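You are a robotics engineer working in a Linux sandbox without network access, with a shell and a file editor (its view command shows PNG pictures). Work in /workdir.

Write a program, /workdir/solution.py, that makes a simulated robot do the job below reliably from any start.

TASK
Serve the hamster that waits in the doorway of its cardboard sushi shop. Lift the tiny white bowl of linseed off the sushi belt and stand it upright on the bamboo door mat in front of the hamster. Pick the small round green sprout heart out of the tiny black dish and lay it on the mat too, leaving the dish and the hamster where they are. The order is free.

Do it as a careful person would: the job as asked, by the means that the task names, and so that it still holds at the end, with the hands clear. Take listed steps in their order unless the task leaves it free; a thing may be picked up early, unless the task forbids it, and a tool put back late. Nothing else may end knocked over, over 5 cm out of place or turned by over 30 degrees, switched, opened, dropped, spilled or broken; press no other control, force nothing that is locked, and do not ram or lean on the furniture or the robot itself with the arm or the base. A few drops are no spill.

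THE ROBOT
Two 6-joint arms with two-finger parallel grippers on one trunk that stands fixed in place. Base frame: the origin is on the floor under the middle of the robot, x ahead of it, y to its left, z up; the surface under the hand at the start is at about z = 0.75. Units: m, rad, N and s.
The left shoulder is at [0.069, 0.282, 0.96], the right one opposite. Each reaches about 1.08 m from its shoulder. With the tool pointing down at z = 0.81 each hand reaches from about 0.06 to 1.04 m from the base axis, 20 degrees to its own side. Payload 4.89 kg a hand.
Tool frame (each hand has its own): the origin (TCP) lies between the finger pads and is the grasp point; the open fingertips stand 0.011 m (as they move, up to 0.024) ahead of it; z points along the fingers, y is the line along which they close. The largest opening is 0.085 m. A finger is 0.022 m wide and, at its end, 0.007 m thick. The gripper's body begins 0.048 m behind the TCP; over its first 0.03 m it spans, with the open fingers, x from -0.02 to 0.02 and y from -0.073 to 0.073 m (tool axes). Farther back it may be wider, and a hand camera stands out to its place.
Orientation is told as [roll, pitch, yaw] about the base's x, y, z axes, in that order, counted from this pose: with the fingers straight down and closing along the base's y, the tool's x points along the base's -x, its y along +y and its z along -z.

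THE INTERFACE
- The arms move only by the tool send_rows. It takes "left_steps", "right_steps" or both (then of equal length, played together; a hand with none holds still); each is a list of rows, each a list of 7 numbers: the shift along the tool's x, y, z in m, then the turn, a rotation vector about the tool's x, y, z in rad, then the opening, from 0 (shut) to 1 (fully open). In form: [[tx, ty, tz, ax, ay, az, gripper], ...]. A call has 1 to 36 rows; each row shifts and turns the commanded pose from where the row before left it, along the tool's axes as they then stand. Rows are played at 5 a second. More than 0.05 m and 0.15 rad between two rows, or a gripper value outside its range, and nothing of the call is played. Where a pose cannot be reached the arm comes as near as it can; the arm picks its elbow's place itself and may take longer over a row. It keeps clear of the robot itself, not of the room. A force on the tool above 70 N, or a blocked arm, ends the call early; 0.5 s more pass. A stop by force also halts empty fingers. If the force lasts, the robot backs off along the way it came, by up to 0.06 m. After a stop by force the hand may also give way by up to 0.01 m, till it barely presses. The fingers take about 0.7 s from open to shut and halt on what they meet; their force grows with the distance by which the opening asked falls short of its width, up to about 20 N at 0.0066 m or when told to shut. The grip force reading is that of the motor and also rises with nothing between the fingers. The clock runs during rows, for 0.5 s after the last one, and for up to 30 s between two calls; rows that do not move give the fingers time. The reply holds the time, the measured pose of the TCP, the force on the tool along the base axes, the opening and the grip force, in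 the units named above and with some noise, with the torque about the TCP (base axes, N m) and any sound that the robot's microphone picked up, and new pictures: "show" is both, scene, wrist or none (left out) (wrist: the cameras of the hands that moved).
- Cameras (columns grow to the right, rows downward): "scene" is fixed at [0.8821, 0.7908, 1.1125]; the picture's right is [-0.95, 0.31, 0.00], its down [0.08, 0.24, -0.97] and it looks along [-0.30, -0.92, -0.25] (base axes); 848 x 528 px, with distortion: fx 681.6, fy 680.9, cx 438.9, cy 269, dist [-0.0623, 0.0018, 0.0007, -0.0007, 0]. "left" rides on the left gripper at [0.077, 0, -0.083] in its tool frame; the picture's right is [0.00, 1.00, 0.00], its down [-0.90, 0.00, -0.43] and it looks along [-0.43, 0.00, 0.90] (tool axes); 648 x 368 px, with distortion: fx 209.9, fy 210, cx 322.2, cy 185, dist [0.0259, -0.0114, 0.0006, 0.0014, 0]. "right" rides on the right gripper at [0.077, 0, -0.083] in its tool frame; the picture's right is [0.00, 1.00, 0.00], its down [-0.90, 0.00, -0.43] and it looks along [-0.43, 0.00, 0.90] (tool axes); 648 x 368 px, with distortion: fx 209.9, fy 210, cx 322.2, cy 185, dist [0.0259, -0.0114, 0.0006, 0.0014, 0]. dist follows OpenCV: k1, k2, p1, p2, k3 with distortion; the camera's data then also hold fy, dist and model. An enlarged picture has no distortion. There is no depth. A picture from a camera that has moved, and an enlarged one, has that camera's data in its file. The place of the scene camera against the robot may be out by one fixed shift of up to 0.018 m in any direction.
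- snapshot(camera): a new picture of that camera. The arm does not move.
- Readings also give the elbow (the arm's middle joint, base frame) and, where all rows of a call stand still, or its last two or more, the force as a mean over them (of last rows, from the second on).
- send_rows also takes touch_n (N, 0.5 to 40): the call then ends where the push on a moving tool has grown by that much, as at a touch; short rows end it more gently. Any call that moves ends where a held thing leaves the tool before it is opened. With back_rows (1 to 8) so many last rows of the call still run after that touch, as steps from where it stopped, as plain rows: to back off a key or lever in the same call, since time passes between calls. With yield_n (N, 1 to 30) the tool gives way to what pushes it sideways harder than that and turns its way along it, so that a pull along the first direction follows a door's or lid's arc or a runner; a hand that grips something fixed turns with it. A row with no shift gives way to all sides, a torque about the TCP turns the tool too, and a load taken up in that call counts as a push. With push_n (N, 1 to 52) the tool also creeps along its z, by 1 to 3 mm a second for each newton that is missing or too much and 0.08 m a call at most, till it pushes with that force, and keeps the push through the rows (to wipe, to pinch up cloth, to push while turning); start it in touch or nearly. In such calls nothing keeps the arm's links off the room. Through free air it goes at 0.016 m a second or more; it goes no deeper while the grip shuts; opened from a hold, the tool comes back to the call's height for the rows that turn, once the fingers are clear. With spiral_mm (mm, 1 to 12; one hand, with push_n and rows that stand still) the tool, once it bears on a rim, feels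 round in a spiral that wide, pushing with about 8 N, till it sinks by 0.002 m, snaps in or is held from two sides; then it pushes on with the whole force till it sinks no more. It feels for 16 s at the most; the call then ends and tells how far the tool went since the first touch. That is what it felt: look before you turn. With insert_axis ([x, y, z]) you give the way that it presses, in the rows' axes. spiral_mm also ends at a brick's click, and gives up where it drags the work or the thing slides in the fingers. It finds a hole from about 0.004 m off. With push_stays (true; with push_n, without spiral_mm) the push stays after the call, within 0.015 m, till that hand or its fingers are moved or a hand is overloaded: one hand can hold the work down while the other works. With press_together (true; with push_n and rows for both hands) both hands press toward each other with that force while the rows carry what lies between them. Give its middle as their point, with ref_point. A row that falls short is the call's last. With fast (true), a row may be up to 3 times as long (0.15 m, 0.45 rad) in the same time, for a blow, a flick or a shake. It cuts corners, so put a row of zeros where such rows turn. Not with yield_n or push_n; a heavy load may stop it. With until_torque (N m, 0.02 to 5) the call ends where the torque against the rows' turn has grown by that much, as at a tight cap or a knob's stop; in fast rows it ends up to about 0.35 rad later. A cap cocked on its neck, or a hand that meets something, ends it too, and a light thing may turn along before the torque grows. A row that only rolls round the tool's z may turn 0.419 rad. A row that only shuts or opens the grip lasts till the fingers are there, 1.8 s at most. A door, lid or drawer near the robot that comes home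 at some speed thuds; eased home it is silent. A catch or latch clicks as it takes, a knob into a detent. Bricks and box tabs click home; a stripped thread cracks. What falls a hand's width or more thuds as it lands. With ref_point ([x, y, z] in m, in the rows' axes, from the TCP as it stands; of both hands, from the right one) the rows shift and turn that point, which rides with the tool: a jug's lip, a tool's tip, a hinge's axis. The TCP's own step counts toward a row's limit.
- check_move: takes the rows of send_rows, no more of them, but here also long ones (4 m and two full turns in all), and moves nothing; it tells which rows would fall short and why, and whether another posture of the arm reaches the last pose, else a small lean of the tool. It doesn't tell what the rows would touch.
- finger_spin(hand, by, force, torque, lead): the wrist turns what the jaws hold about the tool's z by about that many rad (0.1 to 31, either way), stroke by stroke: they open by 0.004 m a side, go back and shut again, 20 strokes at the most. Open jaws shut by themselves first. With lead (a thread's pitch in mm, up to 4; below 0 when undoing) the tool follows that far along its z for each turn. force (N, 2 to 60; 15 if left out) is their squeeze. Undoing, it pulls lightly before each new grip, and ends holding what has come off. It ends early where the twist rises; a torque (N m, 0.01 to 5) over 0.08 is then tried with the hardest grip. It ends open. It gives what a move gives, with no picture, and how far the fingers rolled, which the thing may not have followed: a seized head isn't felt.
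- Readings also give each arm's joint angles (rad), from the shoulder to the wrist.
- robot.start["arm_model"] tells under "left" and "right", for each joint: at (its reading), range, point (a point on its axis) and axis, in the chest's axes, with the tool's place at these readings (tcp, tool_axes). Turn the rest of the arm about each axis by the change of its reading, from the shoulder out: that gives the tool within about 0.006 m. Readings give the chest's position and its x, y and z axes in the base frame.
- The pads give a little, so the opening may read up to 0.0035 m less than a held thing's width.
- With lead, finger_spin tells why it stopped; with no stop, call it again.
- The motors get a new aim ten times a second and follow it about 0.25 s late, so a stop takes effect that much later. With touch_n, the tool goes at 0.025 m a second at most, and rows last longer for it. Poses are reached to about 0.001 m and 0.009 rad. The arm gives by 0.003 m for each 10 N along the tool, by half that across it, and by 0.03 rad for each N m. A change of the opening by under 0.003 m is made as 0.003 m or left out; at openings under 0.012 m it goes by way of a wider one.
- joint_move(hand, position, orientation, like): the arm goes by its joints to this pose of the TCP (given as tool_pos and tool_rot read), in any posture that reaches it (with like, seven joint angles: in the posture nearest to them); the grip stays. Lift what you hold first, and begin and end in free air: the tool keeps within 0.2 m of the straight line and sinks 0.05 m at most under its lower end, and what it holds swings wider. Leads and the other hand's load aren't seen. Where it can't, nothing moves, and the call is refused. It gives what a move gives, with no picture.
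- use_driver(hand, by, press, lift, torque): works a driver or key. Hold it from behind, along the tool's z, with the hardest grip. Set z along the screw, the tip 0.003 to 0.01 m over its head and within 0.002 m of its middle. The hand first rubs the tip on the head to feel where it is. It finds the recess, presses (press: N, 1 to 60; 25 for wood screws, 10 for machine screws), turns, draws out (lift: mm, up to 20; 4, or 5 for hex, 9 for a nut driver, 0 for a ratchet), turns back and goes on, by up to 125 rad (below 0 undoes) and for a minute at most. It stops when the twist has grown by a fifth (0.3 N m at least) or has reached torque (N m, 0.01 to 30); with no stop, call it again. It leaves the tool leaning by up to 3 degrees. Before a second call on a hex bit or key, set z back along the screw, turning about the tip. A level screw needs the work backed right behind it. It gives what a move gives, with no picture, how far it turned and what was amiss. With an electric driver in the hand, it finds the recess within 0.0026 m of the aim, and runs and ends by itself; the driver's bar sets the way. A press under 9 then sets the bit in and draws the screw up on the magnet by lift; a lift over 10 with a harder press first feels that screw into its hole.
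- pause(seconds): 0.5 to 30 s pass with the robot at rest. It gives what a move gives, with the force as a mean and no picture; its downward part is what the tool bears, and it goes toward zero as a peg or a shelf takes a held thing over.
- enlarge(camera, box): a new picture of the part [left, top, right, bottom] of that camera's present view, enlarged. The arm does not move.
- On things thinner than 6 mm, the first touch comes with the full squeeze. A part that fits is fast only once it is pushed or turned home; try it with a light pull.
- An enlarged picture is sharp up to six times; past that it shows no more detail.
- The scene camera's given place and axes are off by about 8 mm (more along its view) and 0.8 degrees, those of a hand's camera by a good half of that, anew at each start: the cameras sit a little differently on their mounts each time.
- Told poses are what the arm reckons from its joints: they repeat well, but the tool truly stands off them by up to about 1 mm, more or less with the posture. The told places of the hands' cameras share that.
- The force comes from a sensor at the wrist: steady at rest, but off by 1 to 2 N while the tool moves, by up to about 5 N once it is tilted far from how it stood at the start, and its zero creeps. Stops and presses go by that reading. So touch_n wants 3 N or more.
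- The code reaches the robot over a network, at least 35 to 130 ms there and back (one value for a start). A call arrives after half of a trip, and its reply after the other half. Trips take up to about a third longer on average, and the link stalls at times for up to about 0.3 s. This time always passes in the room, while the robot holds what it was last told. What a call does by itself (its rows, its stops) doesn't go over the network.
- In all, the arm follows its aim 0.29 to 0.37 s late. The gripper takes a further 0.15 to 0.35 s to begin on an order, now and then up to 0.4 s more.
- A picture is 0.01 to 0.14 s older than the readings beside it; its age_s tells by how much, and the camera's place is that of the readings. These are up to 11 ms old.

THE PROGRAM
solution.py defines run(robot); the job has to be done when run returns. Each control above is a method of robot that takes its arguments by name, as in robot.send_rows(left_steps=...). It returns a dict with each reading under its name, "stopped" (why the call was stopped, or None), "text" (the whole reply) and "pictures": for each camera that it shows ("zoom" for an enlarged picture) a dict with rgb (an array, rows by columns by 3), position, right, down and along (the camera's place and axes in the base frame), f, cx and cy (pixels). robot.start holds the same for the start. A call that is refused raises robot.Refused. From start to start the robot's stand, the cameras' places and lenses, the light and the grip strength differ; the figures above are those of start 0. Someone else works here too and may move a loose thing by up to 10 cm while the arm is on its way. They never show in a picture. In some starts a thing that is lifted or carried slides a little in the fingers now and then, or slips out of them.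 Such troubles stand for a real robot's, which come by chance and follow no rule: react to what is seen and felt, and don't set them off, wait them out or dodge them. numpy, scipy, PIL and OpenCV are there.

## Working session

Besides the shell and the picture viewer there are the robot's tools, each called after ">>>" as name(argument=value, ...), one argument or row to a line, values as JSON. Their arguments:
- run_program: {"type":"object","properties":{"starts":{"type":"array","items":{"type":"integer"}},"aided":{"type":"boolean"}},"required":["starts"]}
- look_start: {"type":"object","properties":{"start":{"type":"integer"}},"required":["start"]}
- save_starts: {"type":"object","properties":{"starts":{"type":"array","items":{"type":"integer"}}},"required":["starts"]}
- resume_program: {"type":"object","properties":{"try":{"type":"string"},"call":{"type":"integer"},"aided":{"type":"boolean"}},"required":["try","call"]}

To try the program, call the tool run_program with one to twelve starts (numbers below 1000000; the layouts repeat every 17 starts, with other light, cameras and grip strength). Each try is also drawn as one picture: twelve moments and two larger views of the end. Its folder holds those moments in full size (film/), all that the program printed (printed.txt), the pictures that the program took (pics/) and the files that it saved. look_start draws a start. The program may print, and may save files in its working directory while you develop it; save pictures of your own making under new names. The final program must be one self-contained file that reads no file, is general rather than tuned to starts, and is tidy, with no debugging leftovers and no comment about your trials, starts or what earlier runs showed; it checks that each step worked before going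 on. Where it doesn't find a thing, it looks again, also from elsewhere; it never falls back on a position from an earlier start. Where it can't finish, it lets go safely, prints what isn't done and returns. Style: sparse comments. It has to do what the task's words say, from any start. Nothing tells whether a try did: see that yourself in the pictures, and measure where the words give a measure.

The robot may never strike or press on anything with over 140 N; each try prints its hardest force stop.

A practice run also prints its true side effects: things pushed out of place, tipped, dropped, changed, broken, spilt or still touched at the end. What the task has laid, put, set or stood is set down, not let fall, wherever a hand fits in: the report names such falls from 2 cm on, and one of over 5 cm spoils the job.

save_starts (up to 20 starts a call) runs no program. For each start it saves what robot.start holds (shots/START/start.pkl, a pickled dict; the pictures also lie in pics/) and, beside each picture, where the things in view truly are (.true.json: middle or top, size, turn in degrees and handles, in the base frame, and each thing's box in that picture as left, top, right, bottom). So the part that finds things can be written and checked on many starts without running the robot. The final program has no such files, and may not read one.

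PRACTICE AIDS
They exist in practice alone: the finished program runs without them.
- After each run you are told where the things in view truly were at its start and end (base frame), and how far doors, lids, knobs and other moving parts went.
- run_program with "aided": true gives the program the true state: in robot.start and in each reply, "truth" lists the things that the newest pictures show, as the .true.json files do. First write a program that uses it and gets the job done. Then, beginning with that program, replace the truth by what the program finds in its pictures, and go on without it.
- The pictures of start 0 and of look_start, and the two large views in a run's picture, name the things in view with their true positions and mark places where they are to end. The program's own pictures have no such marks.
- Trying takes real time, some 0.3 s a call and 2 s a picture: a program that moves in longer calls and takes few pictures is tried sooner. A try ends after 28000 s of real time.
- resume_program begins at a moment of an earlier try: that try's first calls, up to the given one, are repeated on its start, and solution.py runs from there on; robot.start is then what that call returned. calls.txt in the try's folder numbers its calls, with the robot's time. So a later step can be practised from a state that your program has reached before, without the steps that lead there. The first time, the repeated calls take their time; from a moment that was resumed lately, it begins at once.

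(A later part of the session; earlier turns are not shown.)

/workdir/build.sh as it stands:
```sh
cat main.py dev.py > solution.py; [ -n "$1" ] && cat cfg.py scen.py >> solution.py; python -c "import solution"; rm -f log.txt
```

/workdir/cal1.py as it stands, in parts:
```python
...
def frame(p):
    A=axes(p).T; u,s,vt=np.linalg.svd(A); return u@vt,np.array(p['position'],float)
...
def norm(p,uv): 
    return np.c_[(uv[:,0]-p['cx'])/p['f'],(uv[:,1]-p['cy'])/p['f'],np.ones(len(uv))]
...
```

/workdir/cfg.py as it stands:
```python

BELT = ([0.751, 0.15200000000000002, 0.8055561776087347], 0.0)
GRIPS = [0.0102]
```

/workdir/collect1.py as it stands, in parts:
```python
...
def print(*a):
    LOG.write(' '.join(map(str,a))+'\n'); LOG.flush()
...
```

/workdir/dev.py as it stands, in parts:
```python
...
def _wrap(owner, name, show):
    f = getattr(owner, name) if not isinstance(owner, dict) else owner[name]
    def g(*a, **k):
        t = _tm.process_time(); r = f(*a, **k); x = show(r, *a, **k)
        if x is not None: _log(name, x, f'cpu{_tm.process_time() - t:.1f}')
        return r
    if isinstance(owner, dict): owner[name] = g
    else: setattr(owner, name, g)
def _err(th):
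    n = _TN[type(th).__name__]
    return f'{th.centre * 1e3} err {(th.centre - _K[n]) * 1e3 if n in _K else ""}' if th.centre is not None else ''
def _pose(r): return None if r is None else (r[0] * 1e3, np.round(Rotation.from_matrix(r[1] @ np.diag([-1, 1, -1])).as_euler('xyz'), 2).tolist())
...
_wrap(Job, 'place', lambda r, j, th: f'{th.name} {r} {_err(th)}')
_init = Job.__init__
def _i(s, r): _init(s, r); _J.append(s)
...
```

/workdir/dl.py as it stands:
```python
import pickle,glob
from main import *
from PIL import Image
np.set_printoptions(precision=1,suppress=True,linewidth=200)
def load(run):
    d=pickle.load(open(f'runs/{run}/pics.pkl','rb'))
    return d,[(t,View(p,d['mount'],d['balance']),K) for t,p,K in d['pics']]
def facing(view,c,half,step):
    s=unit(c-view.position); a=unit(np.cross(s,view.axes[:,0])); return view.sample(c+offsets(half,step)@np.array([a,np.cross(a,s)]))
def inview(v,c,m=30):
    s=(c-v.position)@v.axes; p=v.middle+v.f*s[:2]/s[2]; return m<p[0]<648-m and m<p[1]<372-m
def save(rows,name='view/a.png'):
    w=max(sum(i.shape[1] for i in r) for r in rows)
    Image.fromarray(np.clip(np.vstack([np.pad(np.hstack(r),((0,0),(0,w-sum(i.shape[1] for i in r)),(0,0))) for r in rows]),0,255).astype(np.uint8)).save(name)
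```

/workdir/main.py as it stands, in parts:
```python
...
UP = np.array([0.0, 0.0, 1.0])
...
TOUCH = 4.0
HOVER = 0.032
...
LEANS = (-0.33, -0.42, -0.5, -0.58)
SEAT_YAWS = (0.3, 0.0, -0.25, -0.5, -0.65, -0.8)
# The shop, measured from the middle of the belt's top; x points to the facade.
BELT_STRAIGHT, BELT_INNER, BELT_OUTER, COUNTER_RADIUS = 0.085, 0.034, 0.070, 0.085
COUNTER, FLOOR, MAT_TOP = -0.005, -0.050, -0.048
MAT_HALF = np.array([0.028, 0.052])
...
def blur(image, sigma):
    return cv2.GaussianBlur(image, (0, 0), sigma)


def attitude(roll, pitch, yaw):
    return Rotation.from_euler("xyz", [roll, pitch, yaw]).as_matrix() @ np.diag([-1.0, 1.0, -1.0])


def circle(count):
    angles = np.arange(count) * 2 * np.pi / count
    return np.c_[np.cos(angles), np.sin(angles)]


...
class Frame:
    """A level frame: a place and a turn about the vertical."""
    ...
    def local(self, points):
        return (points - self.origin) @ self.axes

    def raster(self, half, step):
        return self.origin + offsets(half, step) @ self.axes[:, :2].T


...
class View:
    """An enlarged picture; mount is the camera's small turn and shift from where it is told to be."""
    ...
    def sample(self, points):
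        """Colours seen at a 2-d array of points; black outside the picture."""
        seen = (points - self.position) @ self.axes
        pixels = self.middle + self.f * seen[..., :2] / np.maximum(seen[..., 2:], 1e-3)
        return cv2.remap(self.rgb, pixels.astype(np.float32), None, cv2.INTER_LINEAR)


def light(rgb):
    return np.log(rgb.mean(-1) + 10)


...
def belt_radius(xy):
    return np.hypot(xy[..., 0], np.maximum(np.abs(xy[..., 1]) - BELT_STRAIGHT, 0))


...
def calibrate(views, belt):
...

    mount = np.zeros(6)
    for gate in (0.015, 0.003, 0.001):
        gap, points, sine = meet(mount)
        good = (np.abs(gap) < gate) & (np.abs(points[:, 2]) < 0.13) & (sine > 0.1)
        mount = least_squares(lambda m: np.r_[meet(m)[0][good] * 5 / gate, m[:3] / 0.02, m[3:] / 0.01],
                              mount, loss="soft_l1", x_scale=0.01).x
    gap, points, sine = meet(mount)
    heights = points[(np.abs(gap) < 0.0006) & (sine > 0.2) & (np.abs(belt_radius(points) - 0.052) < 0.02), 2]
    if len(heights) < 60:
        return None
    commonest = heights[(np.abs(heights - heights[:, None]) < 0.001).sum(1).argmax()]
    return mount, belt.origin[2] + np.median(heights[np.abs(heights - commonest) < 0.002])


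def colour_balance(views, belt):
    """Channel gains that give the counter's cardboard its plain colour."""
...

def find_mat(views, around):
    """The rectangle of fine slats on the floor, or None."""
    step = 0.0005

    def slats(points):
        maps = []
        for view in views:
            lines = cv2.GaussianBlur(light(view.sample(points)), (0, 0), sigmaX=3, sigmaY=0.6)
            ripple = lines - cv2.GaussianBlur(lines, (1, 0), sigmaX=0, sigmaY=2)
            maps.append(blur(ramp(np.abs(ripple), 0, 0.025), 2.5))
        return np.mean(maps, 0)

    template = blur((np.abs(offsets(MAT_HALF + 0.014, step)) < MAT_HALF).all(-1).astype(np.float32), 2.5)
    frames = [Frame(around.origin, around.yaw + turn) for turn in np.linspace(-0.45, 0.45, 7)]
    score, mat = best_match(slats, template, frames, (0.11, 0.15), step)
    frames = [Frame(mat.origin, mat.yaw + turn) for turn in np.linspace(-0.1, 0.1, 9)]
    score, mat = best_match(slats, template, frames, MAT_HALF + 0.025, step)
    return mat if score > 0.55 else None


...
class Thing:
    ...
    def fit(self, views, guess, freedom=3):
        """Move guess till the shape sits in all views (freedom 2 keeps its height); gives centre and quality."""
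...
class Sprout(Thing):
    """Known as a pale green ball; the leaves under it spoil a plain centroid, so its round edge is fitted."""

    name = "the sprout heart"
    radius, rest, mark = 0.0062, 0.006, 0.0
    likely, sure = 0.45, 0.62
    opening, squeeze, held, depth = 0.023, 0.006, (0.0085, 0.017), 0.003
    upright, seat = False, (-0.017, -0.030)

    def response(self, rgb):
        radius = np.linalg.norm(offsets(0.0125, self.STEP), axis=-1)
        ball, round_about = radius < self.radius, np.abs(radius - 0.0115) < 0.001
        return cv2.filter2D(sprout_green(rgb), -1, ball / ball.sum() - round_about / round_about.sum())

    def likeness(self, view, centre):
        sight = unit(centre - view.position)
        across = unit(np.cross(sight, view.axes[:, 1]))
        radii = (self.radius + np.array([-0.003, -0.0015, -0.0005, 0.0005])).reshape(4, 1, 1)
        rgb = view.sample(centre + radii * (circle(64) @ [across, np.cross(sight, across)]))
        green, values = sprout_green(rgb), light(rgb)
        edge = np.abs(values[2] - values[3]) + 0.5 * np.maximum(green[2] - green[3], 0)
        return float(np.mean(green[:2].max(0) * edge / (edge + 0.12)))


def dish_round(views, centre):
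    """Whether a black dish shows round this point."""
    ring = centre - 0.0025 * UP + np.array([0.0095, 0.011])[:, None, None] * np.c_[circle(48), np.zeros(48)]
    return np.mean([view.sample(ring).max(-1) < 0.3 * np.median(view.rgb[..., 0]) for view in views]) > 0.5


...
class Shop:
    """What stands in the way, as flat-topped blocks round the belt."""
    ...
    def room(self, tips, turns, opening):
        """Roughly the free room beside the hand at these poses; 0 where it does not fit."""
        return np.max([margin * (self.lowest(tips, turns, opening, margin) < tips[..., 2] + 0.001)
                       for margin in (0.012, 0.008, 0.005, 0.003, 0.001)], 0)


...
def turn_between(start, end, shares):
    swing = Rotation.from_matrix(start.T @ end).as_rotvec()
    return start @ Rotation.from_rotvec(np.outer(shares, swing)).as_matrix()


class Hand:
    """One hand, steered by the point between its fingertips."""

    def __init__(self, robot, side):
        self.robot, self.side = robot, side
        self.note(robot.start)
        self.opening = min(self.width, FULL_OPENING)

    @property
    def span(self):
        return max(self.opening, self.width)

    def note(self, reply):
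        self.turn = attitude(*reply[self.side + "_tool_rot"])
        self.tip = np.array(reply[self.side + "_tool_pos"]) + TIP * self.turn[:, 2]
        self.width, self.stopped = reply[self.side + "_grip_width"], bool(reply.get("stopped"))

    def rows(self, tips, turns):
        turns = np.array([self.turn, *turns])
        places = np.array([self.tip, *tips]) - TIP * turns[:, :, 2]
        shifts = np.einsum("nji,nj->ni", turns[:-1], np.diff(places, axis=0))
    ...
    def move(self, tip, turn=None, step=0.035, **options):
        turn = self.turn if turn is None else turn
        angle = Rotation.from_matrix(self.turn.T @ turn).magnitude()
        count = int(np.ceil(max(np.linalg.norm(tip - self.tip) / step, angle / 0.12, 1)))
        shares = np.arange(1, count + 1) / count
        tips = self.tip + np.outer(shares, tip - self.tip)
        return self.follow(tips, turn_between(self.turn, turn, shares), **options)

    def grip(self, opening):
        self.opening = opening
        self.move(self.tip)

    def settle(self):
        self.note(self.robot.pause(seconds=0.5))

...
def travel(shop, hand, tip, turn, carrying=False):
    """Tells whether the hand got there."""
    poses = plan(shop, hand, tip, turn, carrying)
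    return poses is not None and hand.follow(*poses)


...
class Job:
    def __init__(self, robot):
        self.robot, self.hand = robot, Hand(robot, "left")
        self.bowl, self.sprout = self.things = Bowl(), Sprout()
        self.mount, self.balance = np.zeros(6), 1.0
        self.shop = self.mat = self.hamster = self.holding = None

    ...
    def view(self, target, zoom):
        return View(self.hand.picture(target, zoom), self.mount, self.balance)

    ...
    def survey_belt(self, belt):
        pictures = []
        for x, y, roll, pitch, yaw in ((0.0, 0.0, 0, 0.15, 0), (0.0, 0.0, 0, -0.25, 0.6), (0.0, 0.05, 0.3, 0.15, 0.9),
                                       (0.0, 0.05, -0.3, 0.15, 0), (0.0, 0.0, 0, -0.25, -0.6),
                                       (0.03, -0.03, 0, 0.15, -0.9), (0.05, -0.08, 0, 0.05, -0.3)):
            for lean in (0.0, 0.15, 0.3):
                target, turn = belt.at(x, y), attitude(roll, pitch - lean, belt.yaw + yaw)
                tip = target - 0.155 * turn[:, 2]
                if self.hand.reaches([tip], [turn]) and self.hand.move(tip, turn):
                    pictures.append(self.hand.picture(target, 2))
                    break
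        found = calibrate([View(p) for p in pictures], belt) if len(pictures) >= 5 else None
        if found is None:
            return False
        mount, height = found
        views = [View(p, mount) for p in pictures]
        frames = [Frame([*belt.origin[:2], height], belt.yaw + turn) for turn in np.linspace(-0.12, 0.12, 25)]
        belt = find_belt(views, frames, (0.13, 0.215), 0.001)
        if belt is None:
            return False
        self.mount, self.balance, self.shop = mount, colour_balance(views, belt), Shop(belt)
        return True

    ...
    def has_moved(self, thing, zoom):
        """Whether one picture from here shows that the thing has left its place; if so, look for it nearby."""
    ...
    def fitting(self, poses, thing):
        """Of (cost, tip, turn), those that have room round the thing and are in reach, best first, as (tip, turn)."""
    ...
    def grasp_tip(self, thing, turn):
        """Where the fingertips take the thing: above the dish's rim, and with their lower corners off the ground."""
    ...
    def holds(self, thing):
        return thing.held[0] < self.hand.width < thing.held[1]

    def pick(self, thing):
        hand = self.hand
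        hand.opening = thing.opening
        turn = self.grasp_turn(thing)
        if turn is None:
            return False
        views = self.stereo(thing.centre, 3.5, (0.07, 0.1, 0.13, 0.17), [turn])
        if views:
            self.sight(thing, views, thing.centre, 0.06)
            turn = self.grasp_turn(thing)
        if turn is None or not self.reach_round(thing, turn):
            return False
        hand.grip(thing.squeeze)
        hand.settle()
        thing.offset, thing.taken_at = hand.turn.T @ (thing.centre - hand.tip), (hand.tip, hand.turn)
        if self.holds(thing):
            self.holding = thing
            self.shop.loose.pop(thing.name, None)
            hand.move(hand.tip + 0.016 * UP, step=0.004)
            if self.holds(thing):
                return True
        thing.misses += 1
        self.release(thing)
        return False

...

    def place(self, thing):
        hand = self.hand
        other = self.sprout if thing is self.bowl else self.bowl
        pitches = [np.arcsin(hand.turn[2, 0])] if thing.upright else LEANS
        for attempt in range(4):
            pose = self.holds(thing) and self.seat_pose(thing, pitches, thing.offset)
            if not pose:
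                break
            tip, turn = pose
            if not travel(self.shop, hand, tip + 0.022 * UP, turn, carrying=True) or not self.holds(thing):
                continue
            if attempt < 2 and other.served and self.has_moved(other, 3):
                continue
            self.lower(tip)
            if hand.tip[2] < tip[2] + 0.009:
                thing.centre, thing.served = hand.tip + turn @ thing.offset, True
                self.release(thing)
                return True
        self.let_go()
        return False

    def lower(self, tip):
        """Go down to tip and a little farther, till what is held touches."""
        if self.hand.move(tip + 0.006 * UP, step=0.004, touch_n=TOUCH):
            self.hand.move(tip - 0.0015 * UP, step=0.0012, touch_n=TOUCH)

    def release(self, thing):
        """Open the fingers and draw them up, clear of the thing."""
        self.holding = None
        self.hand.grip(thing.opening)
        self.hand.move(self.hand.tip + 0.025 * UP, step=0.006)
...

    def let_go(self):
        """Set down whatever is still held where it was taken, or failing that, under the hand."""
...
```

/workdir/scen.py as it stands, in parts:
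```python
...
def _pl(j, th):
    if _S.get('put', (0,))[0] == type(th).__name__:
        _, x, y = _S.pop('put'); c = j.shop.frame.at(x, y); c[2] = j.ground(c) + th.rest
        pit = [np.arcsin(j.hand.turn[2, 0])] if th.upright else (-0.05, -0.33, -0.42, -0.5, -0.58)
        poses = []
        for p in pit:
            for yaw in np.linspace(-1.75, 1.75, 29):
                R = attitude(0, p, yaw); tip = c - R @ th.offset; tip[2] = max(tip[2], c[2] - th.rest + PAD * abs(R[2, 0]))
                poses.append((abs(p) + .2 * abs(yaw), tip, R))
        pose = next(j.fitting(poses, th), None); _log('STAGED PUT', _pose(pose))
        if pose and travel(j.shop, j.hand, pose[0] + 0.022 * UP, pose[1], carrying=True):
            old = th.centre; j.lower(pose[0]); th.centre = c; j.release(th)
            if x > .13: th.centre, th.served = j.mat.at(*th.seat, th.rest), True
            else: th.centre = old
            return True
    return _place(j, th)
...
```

View /workdir/ob.png

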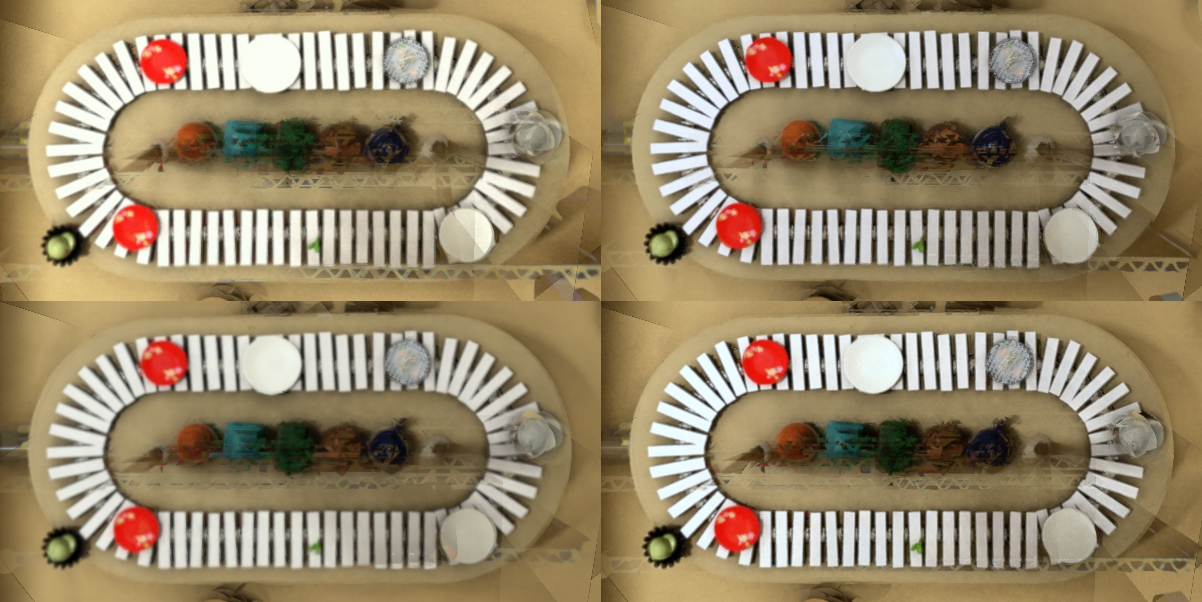

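```bash
cd /workdir && python - <<'E'
s=open('main.py').read()
def rep(a,b):
    global s
    assert s.count(a)==1,a
    s=s.replace(a,b)
rep("""BELT_STRAIGHT, BELT_INNER, BELT_OUTER, COUNTER_RADIUS = 0.085, 0.034, 0.070, 0.085
""","""BELT_STRAIGHT, BELT_INNER, BELT_MIDDLE, BELT_OUTER, COUNTER_RADIUS = 0.085, 0.034, 0.052, 0.070, 0.085
""")
rep("""    heights = points[(np.abs(gap) < 0.0006) & (sine > 0.2) & (np.abs(belt_radius(points) - 0.052) < 0.02), 2]
""","""    heights = points[(np.abs(gap) < 0.0006) & (sine > 0.2) & (np.abs(belt_radius(points) - BELT_MIDDLE) < 0.02), 2]
""")
rep('''def find_mat(views, around):
''','''def find_bare_belt(views, belt):
    """Points along the middle of the belt with nothing but slats round them."""
    points = belt.raster((0.08, 0.17), 0.001)
    lights = [light(view.sample(points)) for view in views]
    contrast = np.median([blur(np.abs(image - blur(image, 3)), 3) for image in lights], 0)
    aside = np.abs(belt_radius(belt.local(points)) - BELT_MIDDLE)
    bare = (aside > 0.008) | (contrast > 0.5 * np.median(contrast[aside < 0.008]))
    clearance = 0.001 * cv2.distanceTransform(bare.astype(np.uint8), cv2.DIST_L2, 5)
    return points[(clearance > 0.03) & (aside < 0.0003)]


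def find_mat(views, around):
''')
rep("opening, squeeze, held, depth = 0.023, 0.006, (0.0085, 0.017), 0.003","opening, squeeze, held, depth = 0.023, 0.006, (0.0085, 0.017), 0.004")
rep("self.shop = self.mat = self.hamster = self.holding = None","self.shop = self.bare_belt = self.mat = self.hamster = self.holding = None")
rep("""        self.mount, self.balance, self.shop = mount, colour_balance(views, belt), Shop(belt)
""","""        self.mount, self.balance = mount, colour_balance(views, belt)
        self.shop, self.bare_belt = Shop(belt), find_bare_belt(views, belt)
""")
a=s.index("        if turn is None or not self.reach_round(thing, turn):"); b=s.index("    def place(self, thing):")
s=s[:a]+'''        if turn is None or not self.reach_round(thing, turn) or not self.lift(thing):
            return False
        return not thing.in_dish or self.regrip(thing)

    def reach_round(self, thing, turn):
        """Hover over the thing, see that it is still there, and go down till the fingers are on both sides."""
        over = self.grasp_tip(thing, turn) + HOVER * UP
        if travel(self.shop, self.hand, over, turn) and not self.has_moved(thing, 5):
            if self.feel_down(self.grasp_tip(thing, turn), turn):
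                return True
            self.hand.move(over, step=0.006)
        thing.failed_turns.append(turn)
        return False

    def feel_down(self, tip, turn):
        hand = self.hand
        if hand.move(tip + 0.007 * UP, turn, step=0.005, touch_n=TOUCH):
            for _ in range(3):
                hand.settle()
                if abs(hand.tip[2] - tip[2]) < 0.0006 or not hand.move(tip, step=0.002, touch_n=TOUCH):
                    break
        return hand.tip[2] < tip[2] + 0.003

    def lift(self, thing):
        hand = self.hand
        hand.grip(thing.squeeze)
        hand.settle()
        thing.offset, thing.taken_at = hand.turn.T @ (thing.centre - hand.tip), (hand.tip, hand.turn)
        if self.holds(thing):
            self.holding = thing
            self.shop.loose.pop(thing.name, None)
            hand.move(hand.tip + 0.016 * UP, step=0.004)
            if self.holds(thing):
                return True
        thing.misses += 1
        self.release(thing)
        return False

    def regrip(self, thing):
        """The dish's rim leaves the fingers only the sprout's top: stand it on the belt and take a deeper hold."""
        hand, poses = self.hand, []
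        for spot, yaw in itertools.product(self.bare_belt + thing.rest * UP, SEAT_YAWS):
            if np.linalg.norm(spot - hand.tip) < 0.07:
                turn = attitude(0, LEANS[0], self.shop.frame.yaw + yaw)
                poses.append((20 * np.linalg.norm(spot - hand.tip) + 0.3 * abs(yaw), spot, turn))
        for spot, leaning in self.fitting(poses, thing):
            turn = leaning @ Rotation.from_rotvec([0, hand.pitch - LEANS[0], 0]).as_matrix()
            tip = spot - turn @ thing.offset
            if self.shop.room(tip, turn, thing.opening) >= 0.005:
                break
        else:
            return True
        if not (travel(self.shop, hand, tip + 0.018 * UP, turn, carrying=True) and self.lower(thing, tip)):
            self.let_go()
            return False
        thing.centre, thing.in_dish, self.holding = spot, False, None
        hand.grip(thing.opening)
        tip = self.grasp_tip(thing, leaning)
        hand.move(tip + 0.007 * UP, leaning)
        self.feel_down(tip, leaning)
        return self.lift(thing)

'''+s[b:]
rep("pitches = [np.arcsin(hand.turn[2, 0])] if thing.upright else LEANS","pitches = [hand.pitch] if thing.upright else LEANS")
rep('''    def note(self, reply):''','''    @property
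    def pitch(self):
        return np.arcsin(self.turn[2, 0])

    def note(self, reply):''')
rep('''            self.lower(tip)
            if hand.tip[2] < tip[2] + 0.009:
''','''            if self.lower(thing, tip):
''')
rep('''    def lower(self, tip):
        """Go down to tip and a little farther, till what is held touches."""
        if self.hand.move(tip + 0.006 * UP, step=0.004, touch_n=TOUCH):
            self.hand.move(tip - 0.0015 * UP, step=0.0012, touch_n=TOUCH)
''','''    def lower(self, thing, tip):
        """Go down to tip and a little farther, till the thing touches; tells whether it got there."""
        hand = self.hand
        if self.holds(thing) and hand.move(tip + 0.006 * UP, step=0.004, touch_n=TOUCH):
            hand.move(tip - 0.0015 * UP, step=0.0012, touch_n=TOUCH)
        return self.holds(thing) and hand.tip[2] < tip[2] + 0.009
''')
rep('''        if self.holds(thing):
            self.lower(thing.centre - hand.turn @ thing.offset)
''','''        self.lower(thing, thing.centre - hand.turn @ thing.offset)
''')
open('main.py','w').write(s)
d=open('dev.py').read()
d=d.replace("_init = Job.__init__","_wrap(Job, 'regrip', lambda r, j, th: f'{r} {_err(th)} {_pose(th.taken_at)}')\n_init = Job.__init__")
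open('dev.py','w').write(d)
d=open('scen.py').read().replace("j.lower(pose[0])","j.lower(th, pose[0])"); open('scen.py','w').write(d)
E
cat > t_bare.py <<'E'
import glob
from dl import *
for r in sorted(glob.glob('runs/020_*')+glob.glob('runs/017_*')):
    d=pickle.load(open(r+'/pics.pkl','rb')); belt=Frame(*d['belt'])
    views=[View(p,d['mount']) for t,p,k in d['pics'][1:8]]
    b=belt.local(find_bare_belt(views,belt)); e=b[b[:,1]<-0.085]
    a=np.degrees(np.arctan2(-(e[:,1]+.085),e[:,0]))
    print(r[-2:],len(b),len(e),a.min().round(),a.max().round(), end=' | ')
E
python t_bare.py
```

```text
24 162 38 62.0 131.0 | 25 160 40 60.0 139.0 | 26 160 38 62.0 131.0 | 27 161 38 62.0 131.0 | 28 130 8 120.0 139.0 | 29 163 41 60.0 140.0 | 30 124 1 139.0 139.0 | 31 160 39 62.0 139.0 | 32 158 38 62.0 131.0 | 33 160 39 60.0 131.0 | 34 159 38 62.0 131.0 | 35 162 38 62.0 131.0 | 37 160 38 62.0 131.0 | 38 162 40 60.0 139.0 | 39 160 39 62.0 139.0 | 40 162 40 60.0 139.0 | 41 161 39 60.0 131.0 | 42 160 39 62.0 139.0 | 43 159 38 62.0 131.0 | 44 161 38 62.0 131.0 | 45 162 41 60.0 140.0 | 46 161 40 60.0 139.0 | 47 125 1 131.0 131.0 | 48 161 40 60.0 139.0 | 
```

```bash
cd /workdir && python - <<'E'
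s=open('main.py').read()
a="""    contrast = np.median([blur(np.abs(image - blur(image, 3)), 3) for image in lights], 0)
"""
b="""    contrast = np.percentile([blur(np.abs(image - blur(image, 3)), 3) for image in lights], 80, axis=0)
"""
assert a in s
open('main.py','w').write(s.replace(a,b))
E
python t_bare.py; cat > t_bare2.py <<'E'
from dl import *
rows=[]
for r in ('017_start28','017_start30','020_start47','020_start40'):
    d=pickle.load(open(f'runs/{r}/pics.pkl','rb')); belt=Frame(*d['belt'])
    views=[View(p,d['mount'],d['balance']) for t,p,k in d['pics'][1:8]]
    pts=belt.raster((0.08,0.17),0.001); ims=np.array([v.sample(pts) for v in views]); n=(ims.sum(-1)>0).sum(0)
    im=np.median(ims,0); 
    for x,y,_ in belt.local(find_bare_belt(views,belt)): cv2.circle(im,(int(round(y*1e3))+170,int(round(x*1e3))+80),1,(0,0,255),-1)
    rows.append([im,np.dstack([n*36]*3)])
save([rows[0]+rows[1],rows[2]+rows[3]])
E
python t_bare2.py
```

```text
24 170 40 60.0 139.0 | 25 160 39 62.0 139.0 | 26 164 38 62.0 131.0 | 27 165 39 62.0 139.0 | 28 164 39 62.0 139.0 | 29 173 41 58.0 139.0 | 30 129 1 139.0 139.0 | 31 166 39 62.0 139.0 | 32 169 41 58.0 139.0 | 33 126 3 60.0 131.0 | 34 170 38 62.0 131.0 | 35 132 1 139.0 139.0 | 37 165 38 62.0 131.0 | 38 167 41 60.0 140.0 | 39 166 40 62.0 140.0 | Traceback (most recent call last):
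  File "/workdir/t_bare.py", line 8, in <module>
    print(r[-2:],len(b),len(e),a.min().round(),a.max().round(), end=' | ')
                               ~~~~~^^
    return umr_minimum(a, axis, None, out, keepdims, initial, where)
ValueError: zero-size array to reduction operation minimum which has no identity
```

View /workdir/view/a.png

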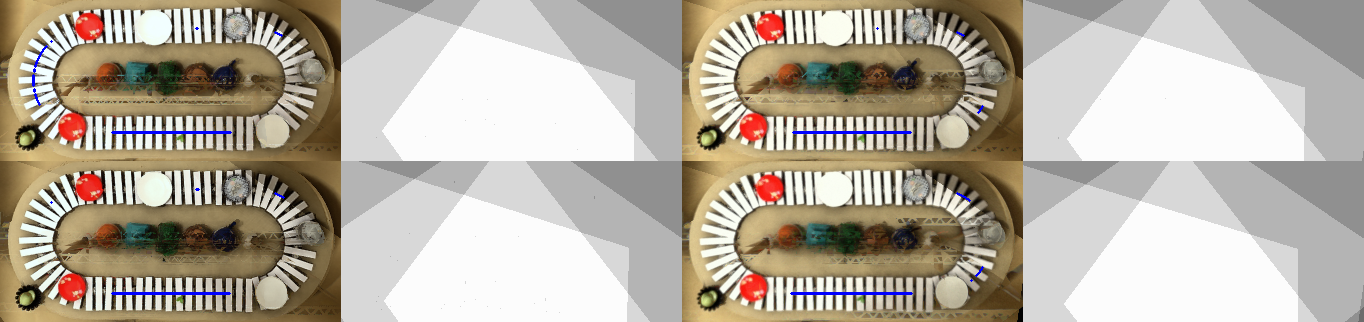

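```bash
cd /workdir && cat > t_bare3.py <<'E'
import glob
from dl import *
res=[]
for r in sorted(glob.glob('runs/020_*')+glob.glob('runs/017_*')):
    d=pickle.load(open(r+'/pics.pkl','rb')); belt=Frame(*d['belt'])
    views=[View(p,d['mount']) for t,p,k in d['pics'][1:8]]
    points = belt.raster((0.08, 0.17), 0.001); L=belt.local(points)
    lights = [light(view.sample(points)) for view in views]
    row=[]
    for s1,s2 in ((3,3),(3,4),(2,4),(4,4)):
        c = np.median([blur(np.abs(i - blur(i, s1)), s2) for i in lights], 0)
        aside = np.abs(belt_radius(L) - BELT_MIDDLE); c/=np.median(c[aside<.008])
        end=(aside<.008)&(L[...,1]<-.125)
        pl=[c[(aside<.008)&(np.hypot(L[...,0]-x,L[...,1]-y)<.012)].min() for x,y in ((.046,-.098),(-.053,-.081),(-.052,-.016),(-.053,.065),(.05,.1))]
        row.append([c[end].min(),*pl])
    res.append(row)
res=np.array(res); np.set_printoptions(precision=2)
print(res.min(0)[:,0]); print(res.max(0)[:,1:])
E
python t_bare3.py
```

```text
[0.47 0.49 0.43 0.51]
[[0.24 0.2  0.02 0.31 0.08]
 [0.32 0.29 0.03 0.36 0.16]
 [0.31 0.3  0.03 0.43 0.12]
 [0.33 0.29 0.04 0.35 0.27]]
```

```bash
cd /workdir && python - <<'E'
s=open('main.py').read()
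s=s.replace("np.percentile([blur(np.abs(image - blur(image, 3)), 3) for image in lights], 80, axis=0)","np.median([blur(np.abs(image - blur(image, 3)), 3) for image in lights], 0)")
s=s.replace("(contrast > 0.5 * np.median(contrast[aside < 0.008]))","(contrast > 0.38 * np.median(contrast[aside < 0.008]))")
open('main.py','w').write(s)
E
python t_bare.py; echo > cfg.py; sh build.sh
```

```text
24 174 40 60.0 139.0 | 25 167 41 60.0 140.0 | 26 173 40 60.0 139.0 | 27 174 41 60.0 140.0 | 28 170 41 60.0 140.0 | 29 173 43 58.0 142.0 | 30 171 41 60.0 140.0 | 31 169 41 60.0 140.0 | 32 169 40 60.0 139.0 | 33 170 40 60.0 139.0 | 34 173 41 60.0 140.0 | 35 174 40 60.0 139.0 | 37 173 41 60.0 140.0 | 38 173 43 58.0 142.0 | 39 171 42 60.0 142.0 | 40 178 43 58.0 142.0 | 41 170 42 58.0 140.0 | 42 170 41 60.0 140.0 | 43 172 40 60.0 139.0 | 44 170 40 60.0 139.0 | 45 171 44 56.0 142.0 | 46 171 43 58.0 142.0 | 47 172 40 60.0 139.0 | 48 172 41 60.0 140.0 | 
```

>>> run_program(
  starts=[40],
  aided=true,
)

```text
start 40: the program ran to its end; ended at 189 s after 207 calls; force stops 0; side effects: none; picture: runs/025_start40/film.png
truly, at the start (base frame, m): mini bowl middle [0.739, 0.288, 0.813], turned -90.0 degrees; bamboo door mat top [0.92, -0.016, 0.758], turned -90.0 degrees; sprout heart middle [0.808, 0.009, 0.809], turned -90.0 degrees; belt switch middle [0.612, -0.132, 0.798], turned to -11.0 degrees (shut -11.0, open 11.0); speed dial middle [0.612, -0.187, 0.802], turned to 0.0 degrees (shut -120.0, open 120.0); direction lever middle [0.604, -0.24, 0.814], turned to -24.0 degrees (shut -24.0, open 24.0); lap reset button middle [0.664, -0.266, 0.814], slid to -0.0 (shut 0.0, open 0.002); lantern switch middle [0.612, -0.28, 0.798], turned to -11.0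 degrees (shut -11.0, open 11.0); dried chicken shred middle [0.697, 0.216, 0.809], turned -42.0 degrees; chequered mini plate middle [0.697, 0.216, 0.808], turned -70.0 degrees; dusting brush middle [0.78, -0.198, 0.831], turned -91.0 degrees; red mini plate middle [0.697, 0.071, 0.808], turned -82.0 degrees; carrot cube middle [0.584, 0.397, 0.765], turned -93.0 degrees; carrot cube middle [0.612, 0.39, 0.765], turned -109.0 degrees; broccoli floret middle [0.637, 0.395, 0.766], turned -98.0 degrees; cardboard mini stool middle [0.636, 0.204, 0.77], turned -88.0 degrees
truly, at the end (base frame, m): mini bowl middle [0.921, 0.008, 0.765], turned -97.0 degrees; bamboo door mat top [0.921, -0.015, 0.758], turned -90.0 degrees; sprout heart middle [0.918, -0.04, 0.764], turned -161.0 degrees; bamboo blind middle [0.962, -0.011, 0.845], turned to -0.0 degrees (shut 0.0, open 185.0); black mini dish middle [0.808, 0.01, 0.804], turned -90.0 degrees; red mini plate middle [0.796, 0.055, 0.808], turned -84.0 degrees; cardboard mini stool middle [0.862, 0.098, 0.773], turned -65.0 degrees; hamster figure middle [0.984, -0.001, 0.779], turned -90.0 degrees; bamboo door mat middle [0.937, -0.015, 0.757], turned -90.0 degrees; mini gourd ornament middle [0.745, 0.09, 0.819], turned -90.0 degrees; mini pagoda ornament middle [0.744, 0.119, 0.82], turned -95.0 degrees; mini bonsai ornament middle [0.748, 0.147, 0.818], turned -96.0 degrees; red mini plate middle [0.697, 0.071, 0.808], turned -82.0 degrees; mini cask ornament middle [0.745, 0.176, 0.815], turned -102.0 degrees; sand bath tin middle [1.068, 0.055, 0.773], turned -90.0 degrees; white mini plate middle [0.698, 0.135, 0.808], turned -90.0 degrees
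truly, parts that move: belt switch turns from -11 (shut) to 11 (open) degrees: -11 at the start, -11 to -11 on the way, -11 at the end; speed dial turns from -120 (shut) to 120 (open) degrees: 0 at the start, 0 to 0 on the way, 0 at the end; direction lever turns from -24 (shut) to 24 (open) degrees: -24 at the start, -24 to -24 on the way, -24 at the end; lap reset button slides from 0 (shut) to 2 (open) mm: -0 at the start, -0 to -0 on the way, -0 at the end; lantern switch turns from -11 (shut) to 11 (open) degrees: -11 at the start, -11 to -11 on the way, -11 at the end; bamboo blind turns from 0 (shut) to 185 (open) degrees: -0 at the start, -0 to -0 on the way, -0 at the end
Done: the bowl of linseed is on the mat.
Done: the sprout heart is on the mat.
```

```bash
cd /workdir && sed -n '/sight the sprout/,$p' runs/025_start40/log.txt | grep -v "short\|best_match" | sed 's/array//g; s/ cpu.*//' | cut -c1-150 | head -60
```

```text
 102.8 sight the sprout heart True [809.1   6.9 807. ] err [ 1.1 -2.1 -2. ] served False dish False
 102.8 grasp_turn (([809.2,   6.7, 803. ]), [0.0, -0.05, -0.75])
 110.9 fit    sprout heart 3 q0.86 [807.5   8.8 811.7] err [-0.5 -0.2  2.7]
 110.9 sight the sprout heart True [807.5   8.8 809. ] err [-0.5 -0.2 -0. ] served False dish True
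 110.9 grasp_turn (([807.6,   8.8, 807.8]), [0.0, -0.05, -0.13])
 115.0 fit    sprout heart 2 q0.80 [808.3   8.9 809. ] err [ 0.3 -0.1 -0. ]
 117.1    rows 6 touch [806.6   9.4 838.5] F [0.3, -0.1, -0.1] w 0.0227 0.1  
 119.8    rows 4 touch [806.8   9.4 832.2] F [0.2, 0.1, 0.1] w 0.0227 0.0  
 125.2    rows 5  [806.3   9.  848.1] F [0.4, -0.2, -0.1] w 0.0104 22.0  
 128.3    rows 10  [779.   23.9 854. ] F [0.4, -0.1, -0.2] w 0.0101 18.5  
 128.3 travel True (([779.4,  23.3, 829. ]), [0.0, -0.05, -0.8])
 129.9    rows 4 touch [779.1  24.7 841.9] F [-0.1, 0.1, 0.0] w 0.0101 18.8  
 131.8    rows 7 touch [778.9  23.4 840.6] F [-0.4, 0.3, 5.0] w 0.0014 2.7 stopped in row 7 (left hand): the force on the tool changed by as much as w
 135.4 regrip False [779.4  22.1 812. ] err [-0.6 -0.9 -0. ] (([808. ,   9.3, 808. ]), [0.0, -0.05, -0.12])
 135.4 pick the sprout heart False offset [-0.  -0.5 -1. ]
 142.7 fit    sprout heart 3 q0.69 [781.3  21.7 809.4] err [ 1.3 -1.3 -2.6]
 142.7 sight the sprout heart True [781.3  21.7 812. ] err [ 1.3 -1.3 -0. ] served False dish True
 142.7 grasp_turn (([781.5,  21.7, 808. ]), [0.0, -0.05, -0.13])
 150.0 fit    sprout heart 3 q0.70 [781.6  21.6 810.8] err [ 1.6 -1.4 -1.2]
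 150.0 sight the sprout heart True [781.6  21.6 812. ] err [ 1.6 -1.4 -0. ] served False dish True
 150.0 grasp_turn (([781.8,  21.6, 808. ]), [0.0, -0.05, -0.13])
 153.4 fit    sprout heart 2 q0.76 [781.   21.7 812. ] err [ 1.  -1.3 -0. ]
 155.3    rows 5 touch [779.8  21.6 839.8] F [0.3, 0.2, 0.2] w 0.0227 0.0  
 158.0    rows 4 touch [780.8  22.2 832.1] F [0.1, 0.0, 0.0] w 0.0227 0.0  
 164.2    rows 5  [780.6  22.3 848.4] F [0.3, 0.4, -0.4] w 0.0112 22.2  
 164.2 pick the sprout heart True offset [ 0.5 -0.3 -4.2]
 164.2 seat_pose (([918.5, -41.6, 761.6]), [-0.0, -0.33, -0.8])
 171.0    rows 27  [912.4 -36.3 805.6] F [0.9, 0.4, 0.4] w 0.0101 16.9  
 171.0 travel True (([918.5, -41.6, 783.6]), [-0.0, -0.33, -0.8])
 172.2 fit    mini bowl 2 q0.76 [920.6   5.  765. ] err [ 0.6 -1.  -0. ]
 173.8    rows 4 touch [913.6 -36.5 791.3] F [0.9, 0.2, 0.2] w 0.0101 17.5  
 176.0    rows 7 touch [912.6 -35.5 783.9] F [0.4, -0.8, 1.6] w 0.0101 17.3  
 177.4    TRUTH sprout heart [918. -40. 764.] moved [ 2. -2. -1.] tilt 0
 179.1 place the sprout heart True [916.5 -40.1 764.5] err [-1.5 -0.1  0.5]
 188.7 fit    mini bowl 3 q0.74 [921.5   6.5 765.1] err [ 0.5 -1.5  0.1]
 188.7 sight the bowl of linseed True [921.5   6.5 765. ] err [ 0.5 -1.5 -0. ] served True dish True
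 188.7 fit    sprout heart 3 q0.66 [921.5 -39.9 758.5] err [ 3.5  0.1 -5.5]
 188.7 sight the sprout heart True [921.5 -39.9 764. ] err [ 3.5  0.1 -0. ] served True dish True
 188.7 find_hamster [964.   -6.5 786. ]
 188.7 END [(True, 1), (True, 2)] {'mini bowl': (([921.,   8., 765.]), 0), 'sprout heart': (([918., -40., 764.]), 0), 'black mini dish': (([808.,  10.
```

```bash
cd /workdir; cat > t_dish.py <<'E'
import glob
from dl import *
def frac(views, centre, k=0.3):
    ring = centre - 0.0025 * UP + np.array([0.0095, 0.011])[:, None, None] * np.c_[circle(48), np.zeros(48)]
    return np.mean([view.sample(ring).max(-1) < k * np.median(view.rgb[..., 0]) for view in views])
out={}
for r in sorted(glob.glob('runs/020_*')+glob.glob('runs/017_*')+glob.glob('runs/025_*')):
    d,V=load(r[5:]); s=Sprout()
    for (t,a,K),(t2,b,K2) in zip(V[8:],V[9:]):
        c=K2.get('sprout heart')
        if c is None or t2-t>3.5 or abs(a.f-b.f)>5 or not(inview(a,c) and inview(b,c)) or np.linalg.norm(a.position-b.position)<.06 or np.linalg.norm(c-K['sprout heart'])>.001: continue
        e,q=s.fit([a,b],c+[.001,.001,0])
        if q<s.sure or abs(e[2]-c[2])>.007: continue
        kind=('dish' if np.linalg.norm((c-K2['black mini dish'])[:2])<.005 else 'belt' if c[2]>.8 else 'floor', round(a.f/210))
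        out.setdefault(kind,[]).append([frac([a,b],e,k) for k in (.3,.4,.5)])
np.set_printoptions(precision=2)
for k,v in sorted(out.items()):
    v=np.array(v); print(k,len(v),'min',v.min(0),'p10',np.percentile(v,10,axis=0),'med',np.median(v,0),'max',v.max(0))
E
python t_dish.py
```

```text
('belt', 2) 1 min [0.   0.01 0.01] p10 [0.   0.01 0.01] med [0.   0.01 0.01] max [0.   0.01 0.01]
('belt', 4) 1 min [0.04 0.05 0.07] p10 [0.04 0.05 0.07] med [0.04 0.05 0.07] max [0.04 0.05 0.07]
('dish', 2) 50 min [0.34 0.4  0.43] p10 [0.5  0.57 0.64] med [0.59 0.65 0.73] max [0.74 0.8  0.86]
('dish', 4) 20 min [0.59 0.66 0.71] p10 [0.7  0.75 0.79] med [0.78 0.83 0.86] max [0.89 0.89 0.89]
('floor', 2) 4 min [0.   0.   0.01] p10 [0.   0.   0.01] med [0.   0.   0.02] max [0.   0.02 0.04]
('floor', 3) 24 min [0. 0. 0.] p10 [0. 0. 0.] med [0.   0.   0.01] max [0.01 0.02 0.06]
('floor', 4) 1 min [0.05 0.08 0.11] p10 [0.05 0.08 0.11] med [0.05 0.08 0.11] max [0.05 0.08 0.11]
```

```bash
cd /workdir && python - <<'E'
s=open('main.py').read()
def rep(a,b):
    global s
    assert s.count(a)==1,a
    s=s.replace(a,b)
rep("for view in views]) > 0.5\n","for view in views]) > 0.25\n")
rep("            hand.move(hand.tip + 0.016 * UP, step=0.004)\n","            hand.move(hand.tip + 0.01 * UP, step=0.004)\n")
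rep('''            tip = spot - turn @ thing.offset
            if self.shop.room(tip, turn, thing.opening) >= 0.005:
                break
        else:
            return True
        if not (travel(self.shop, hand, tip + 0.018 * UP, turn, carrying=True) and self.lower(thing, tip)):
''','''            tip = spot - turn @ thing.offset
            way = np.linspace(hand.tip, tip, 8), turn_between(hand.turn, turn, np.linspace(0, 1, 8))
            if self.shop.room(*way, thing.opening).min() >= 0.003:
                break
        else:
            return True
        if not (hand.move(tip + 0.008 * UP, turn, step=0.005) and self.lower(thing, tip)):
''')
open('main.py','w').write(s)
E
sh build.sh
```

```text
(no output)
```

>>> run_program(
  starts=[7,45],
  aided=true,
)

```text
start 7: the program ran to its end; ended at 168 s after 180 calls; force stops 0; side effects: none; picture: runs/026_start7/film.png
truly, at the start (base frame, m): mini bowl middle [0.739, 0.338, 0.813], turned -90.0 degrees; bamboo door mat top [0.92, 0.034, 0.758], turned -90.0 degrees; sprout heart middle [0.808, 0.059, 0.809], turned -90.0 degrees; direction lever middle [0.604, -0.19, 0.814], turned to -24.0 degrees (shut -24.0, open 24.0); speed dial middle [0.612, -0.137, 0.802], turned to 0.0 degrees (shut -120.0, open 120.0); lap reset button middle [0.664, -0.216, 0.814], slid to -0.0 (shut 0.0, open 0.002); belt switch middle [0.612, -0.082, 0.798], turned to -11.0 degrees (shut -11.0, open 11.0); dusting brush middle [0.78, -0.148, 0.831], turned -91.0 degrees; carrot cube middle [0.584, 0.447, 0.765], turned -93.0 degrees; mini sushi roll middle [0.612, 0.469, 0.765], turned -114.0 degrees; mini sushi roll middle [0.583, 0.482, 0.765], turned -69.0 degrees; carrot cube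 middle [0.612, 0.44, 0.765], turned -109.0 degrees; lantern switch middle [0.612, -0.23, 0.798], turned to -11.0 degrees (shut -11.0, open 11.0); broccoli floret middle [0.637, 0.445, 0.766], turned -98.0 degrees; egg mini sushi middle [0.613, 0.501, 0.765], turned -96.0 degrees; egg mini sushi middle [0.583, 0.514, 0.765], turned -105.0 degrees
truly, at the end (base frame, m): mini bowl middle [0.924, 0.06, 0.765], turned -96.0 degrees; bamboo door mat top [0.92, 0.034, 0.758], turned -90.0 degrees; sprout heart middle [0.918, 0.016, 0.764], turned -119.0 degrees; bamboo blind middle [0.962, 0.039, 0.845], turned to -0.0 degrees (shut 0.0, open 185.0); black mini dish middle [0.808, 0.06, 0.804], turned -90.0 degrees; red mini plate middle [0.796, 0.105, 0.808], turned -84.0 degrees; cardboard mini stool middle [0.862, 0.148, 0.773], turned -65.0 degrees; hamster figure middle [0.984, 0.049, 0.779], turned -90.0 degrees; bamboo door mat middle [0.936, 0.034, 0.757], turned -90.0 degrees; mini gourd ornament middle [0.745, 0.14, 0.819], turned -90.0 degrees; cress sprig middle [0.806, 0.213, 0.807], turned -25.0 degrees; mini pagoda ornament middle [0.744, 0.169, 0.82], turned -95.0 degrees; mini bonsai ornament middle [0.748, 0.197, 0.818], turned -96.0 degrees; red mini plate middle [0.697, 0.121, 0.808], turned -82.0 degrees; mini cask ornament middle [0.745, 0.226, 0.815], turned -102.0 degrees; sand bath tin middle [1.068, 0.105, 0.773], turned -90.0 degrees
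truly, parts that move: direction lever turns from -24 (shut) to 24 (open) degrees: -24 at the start, -24 to -24 on the way, -24 at the end; speed dial turns from -120 (shut) to 120 (open) degrees: 0 at the start, 0 to 0 on the way, 0 at the end; lap reset button slides from 0 (shut) to 2 (open) mm: -0 at the start, -0 to -0 on the way, -0 at the end; belt switch turns from -11 (shut) to 11 (open) degrees: -11 at the start, -11 to -11 on the way, -11 at the end; lantern switch turns from -11 (shut) to 11 (open) degrees: -11 at the start, -11 to -11 on the way, -11 at the end; bamboo blind turns from 0 (shut) to 185 (open) degrees: -0 at the start, -0 to -0 on the way, -0 at the end
Done: the bowl of linseed is on the mat.
Done: the sprout heart is on the mat.

start 45: the program ran to its end; ended at 370 s after 501 calls; force stops 0; side effects: none; picture: runs/026_start45/film.png
truly, at the start (base frame, m): mini bowl middle [0.789, 0.338, 0.813], turned -90.0 degrees; bamboo door mat top [0.97, 0.034, 0.758], turned -90.0 degrees; sprout heart middle [0.858, 0.059, 0.809], turned -90.0 degrees; direction lever middle [0.654, -0.19, 0.814], turned to -24.0 degrees (shut -24.0, open 24.0); speed dial middle [0.662, -0.137, 0.802], turned to 0.0 degrees (shut -120.0, open 120.0); belt switch middle [0.662, -0.082, 0.798], turned to -11.0 degrees (shut -11.0, open 11.0); lantern switch middle [0.662, -0.23, 0.798], turned to -11.0 degrees (shut -11.0, open 11.0); lap reset button middle [0.714, -0.216, 0.814], slid to -0.0 (shut 0.0, open 0.002); carrot cube middle [0.634, 0.447, 0.765], turned -93.0 degrees; carrot cube middle [0.662, 0.44, 0.765], turned -109.0 degrees; mini sushi roll middle [0.633, 0.482, 0.765], turned -69.0 degrees; mini sushi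 roll middle [0.662, 0.469, 0.765], turned -114.0 degrees; broccoli floret middle [0.687, 0.445, 0.766], turned -98.0 degrees; dried chicken shred middle [0.747, 0.266, 0.809], turned -42.0 degrees; chequered mini plate middle [0.747, 0.266, 0.808], turned -70.0 degrees; egg mini sushi middle [0.633, 0.514, 0.765], turned -105.0 degrees
truly, at the end (base frame, m): mini bowl middle [0.969, 0.056, 0.765], turned -97.0 degrees; bamboo door mat top [0.969, 0.034, 0.758], turned -90.0 degrees; sprout heart middle [1.014, -0.033, 0.762], turned -72.0 degrees; white mini plate middle [0.85, 0.302, 0.808], turned -90.0 degrees; bedroom lid middle [1.109, 0.391, 0.929], turned to -0.0 degrees (shut 0.0, open 105.0); broccoli floret middle [0.692, 0.51, 0.766], turned -89.0 degrees; cucumber slice middle [0.688, 0.48, 0.762], turned -111.0 degrees; broccoli floret middle [0.687, 0.445, 0.766], turned -98.0 degrees; cucumber slice middle [0.69, 0.544, 0.762], turned -103.0 degrees; mini teapot ornament middle [0.794, 0.256, 0.818], turned -112.0 degrees; egg mini sushi middle [0.663, 0.501, 0.765], turned -96.0 degrees; mini sushi roll middle [0.662, 0.469, 0.765], turned -114.0 degrees; food tray middle [0.662, 0.492, 0.761], turned -90.0 degrees; carrot mini sushi middle [0.661, 0.533, 0.765], turned -101.0 degrees; carrot cube middle [0.662, 0.44, 0.765], turned -109.0 degrees; dried chicken shred middle [0.747, 0.266, 0.809], turned -42.0 degrees
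truly, parts that move: direction lever turns from -24 (shut) to 24 (open) degrees: -24 at the start, -24 to -24 on the way, -24 at the end; speed dial turns from -120 (shut) to 120 (open) degrees: 0 at the start, 0 to 0 on the way, 0 at the end; belt switch turns from -11 (shut) to 11 (open) degrees: -11 at the start, -11 to -11 on the way, -11 at the end; lantern switch turns from -11 (shut) to 11 (open) degrees: -11 at the start, -11 to -11 on the way, -11 at the end; lap reset button slides from 0 (shut) to 2 (open) mm: -0 at the start, -0 to -0 on the way, -0 at the end; bamboo blind turns from 0 (shut) to 185 (open) degrees: -0 at the start, -0 to -0 on the way, -0 at the end; bedroom lid turns from 0 (shut) to 105 (open) degrees: -0 at the start, -0 to -0 on the way, -0 at the end
Done: the bowl of linseed is on the mat.
Not done: the sprout heart is not on the mat.
```

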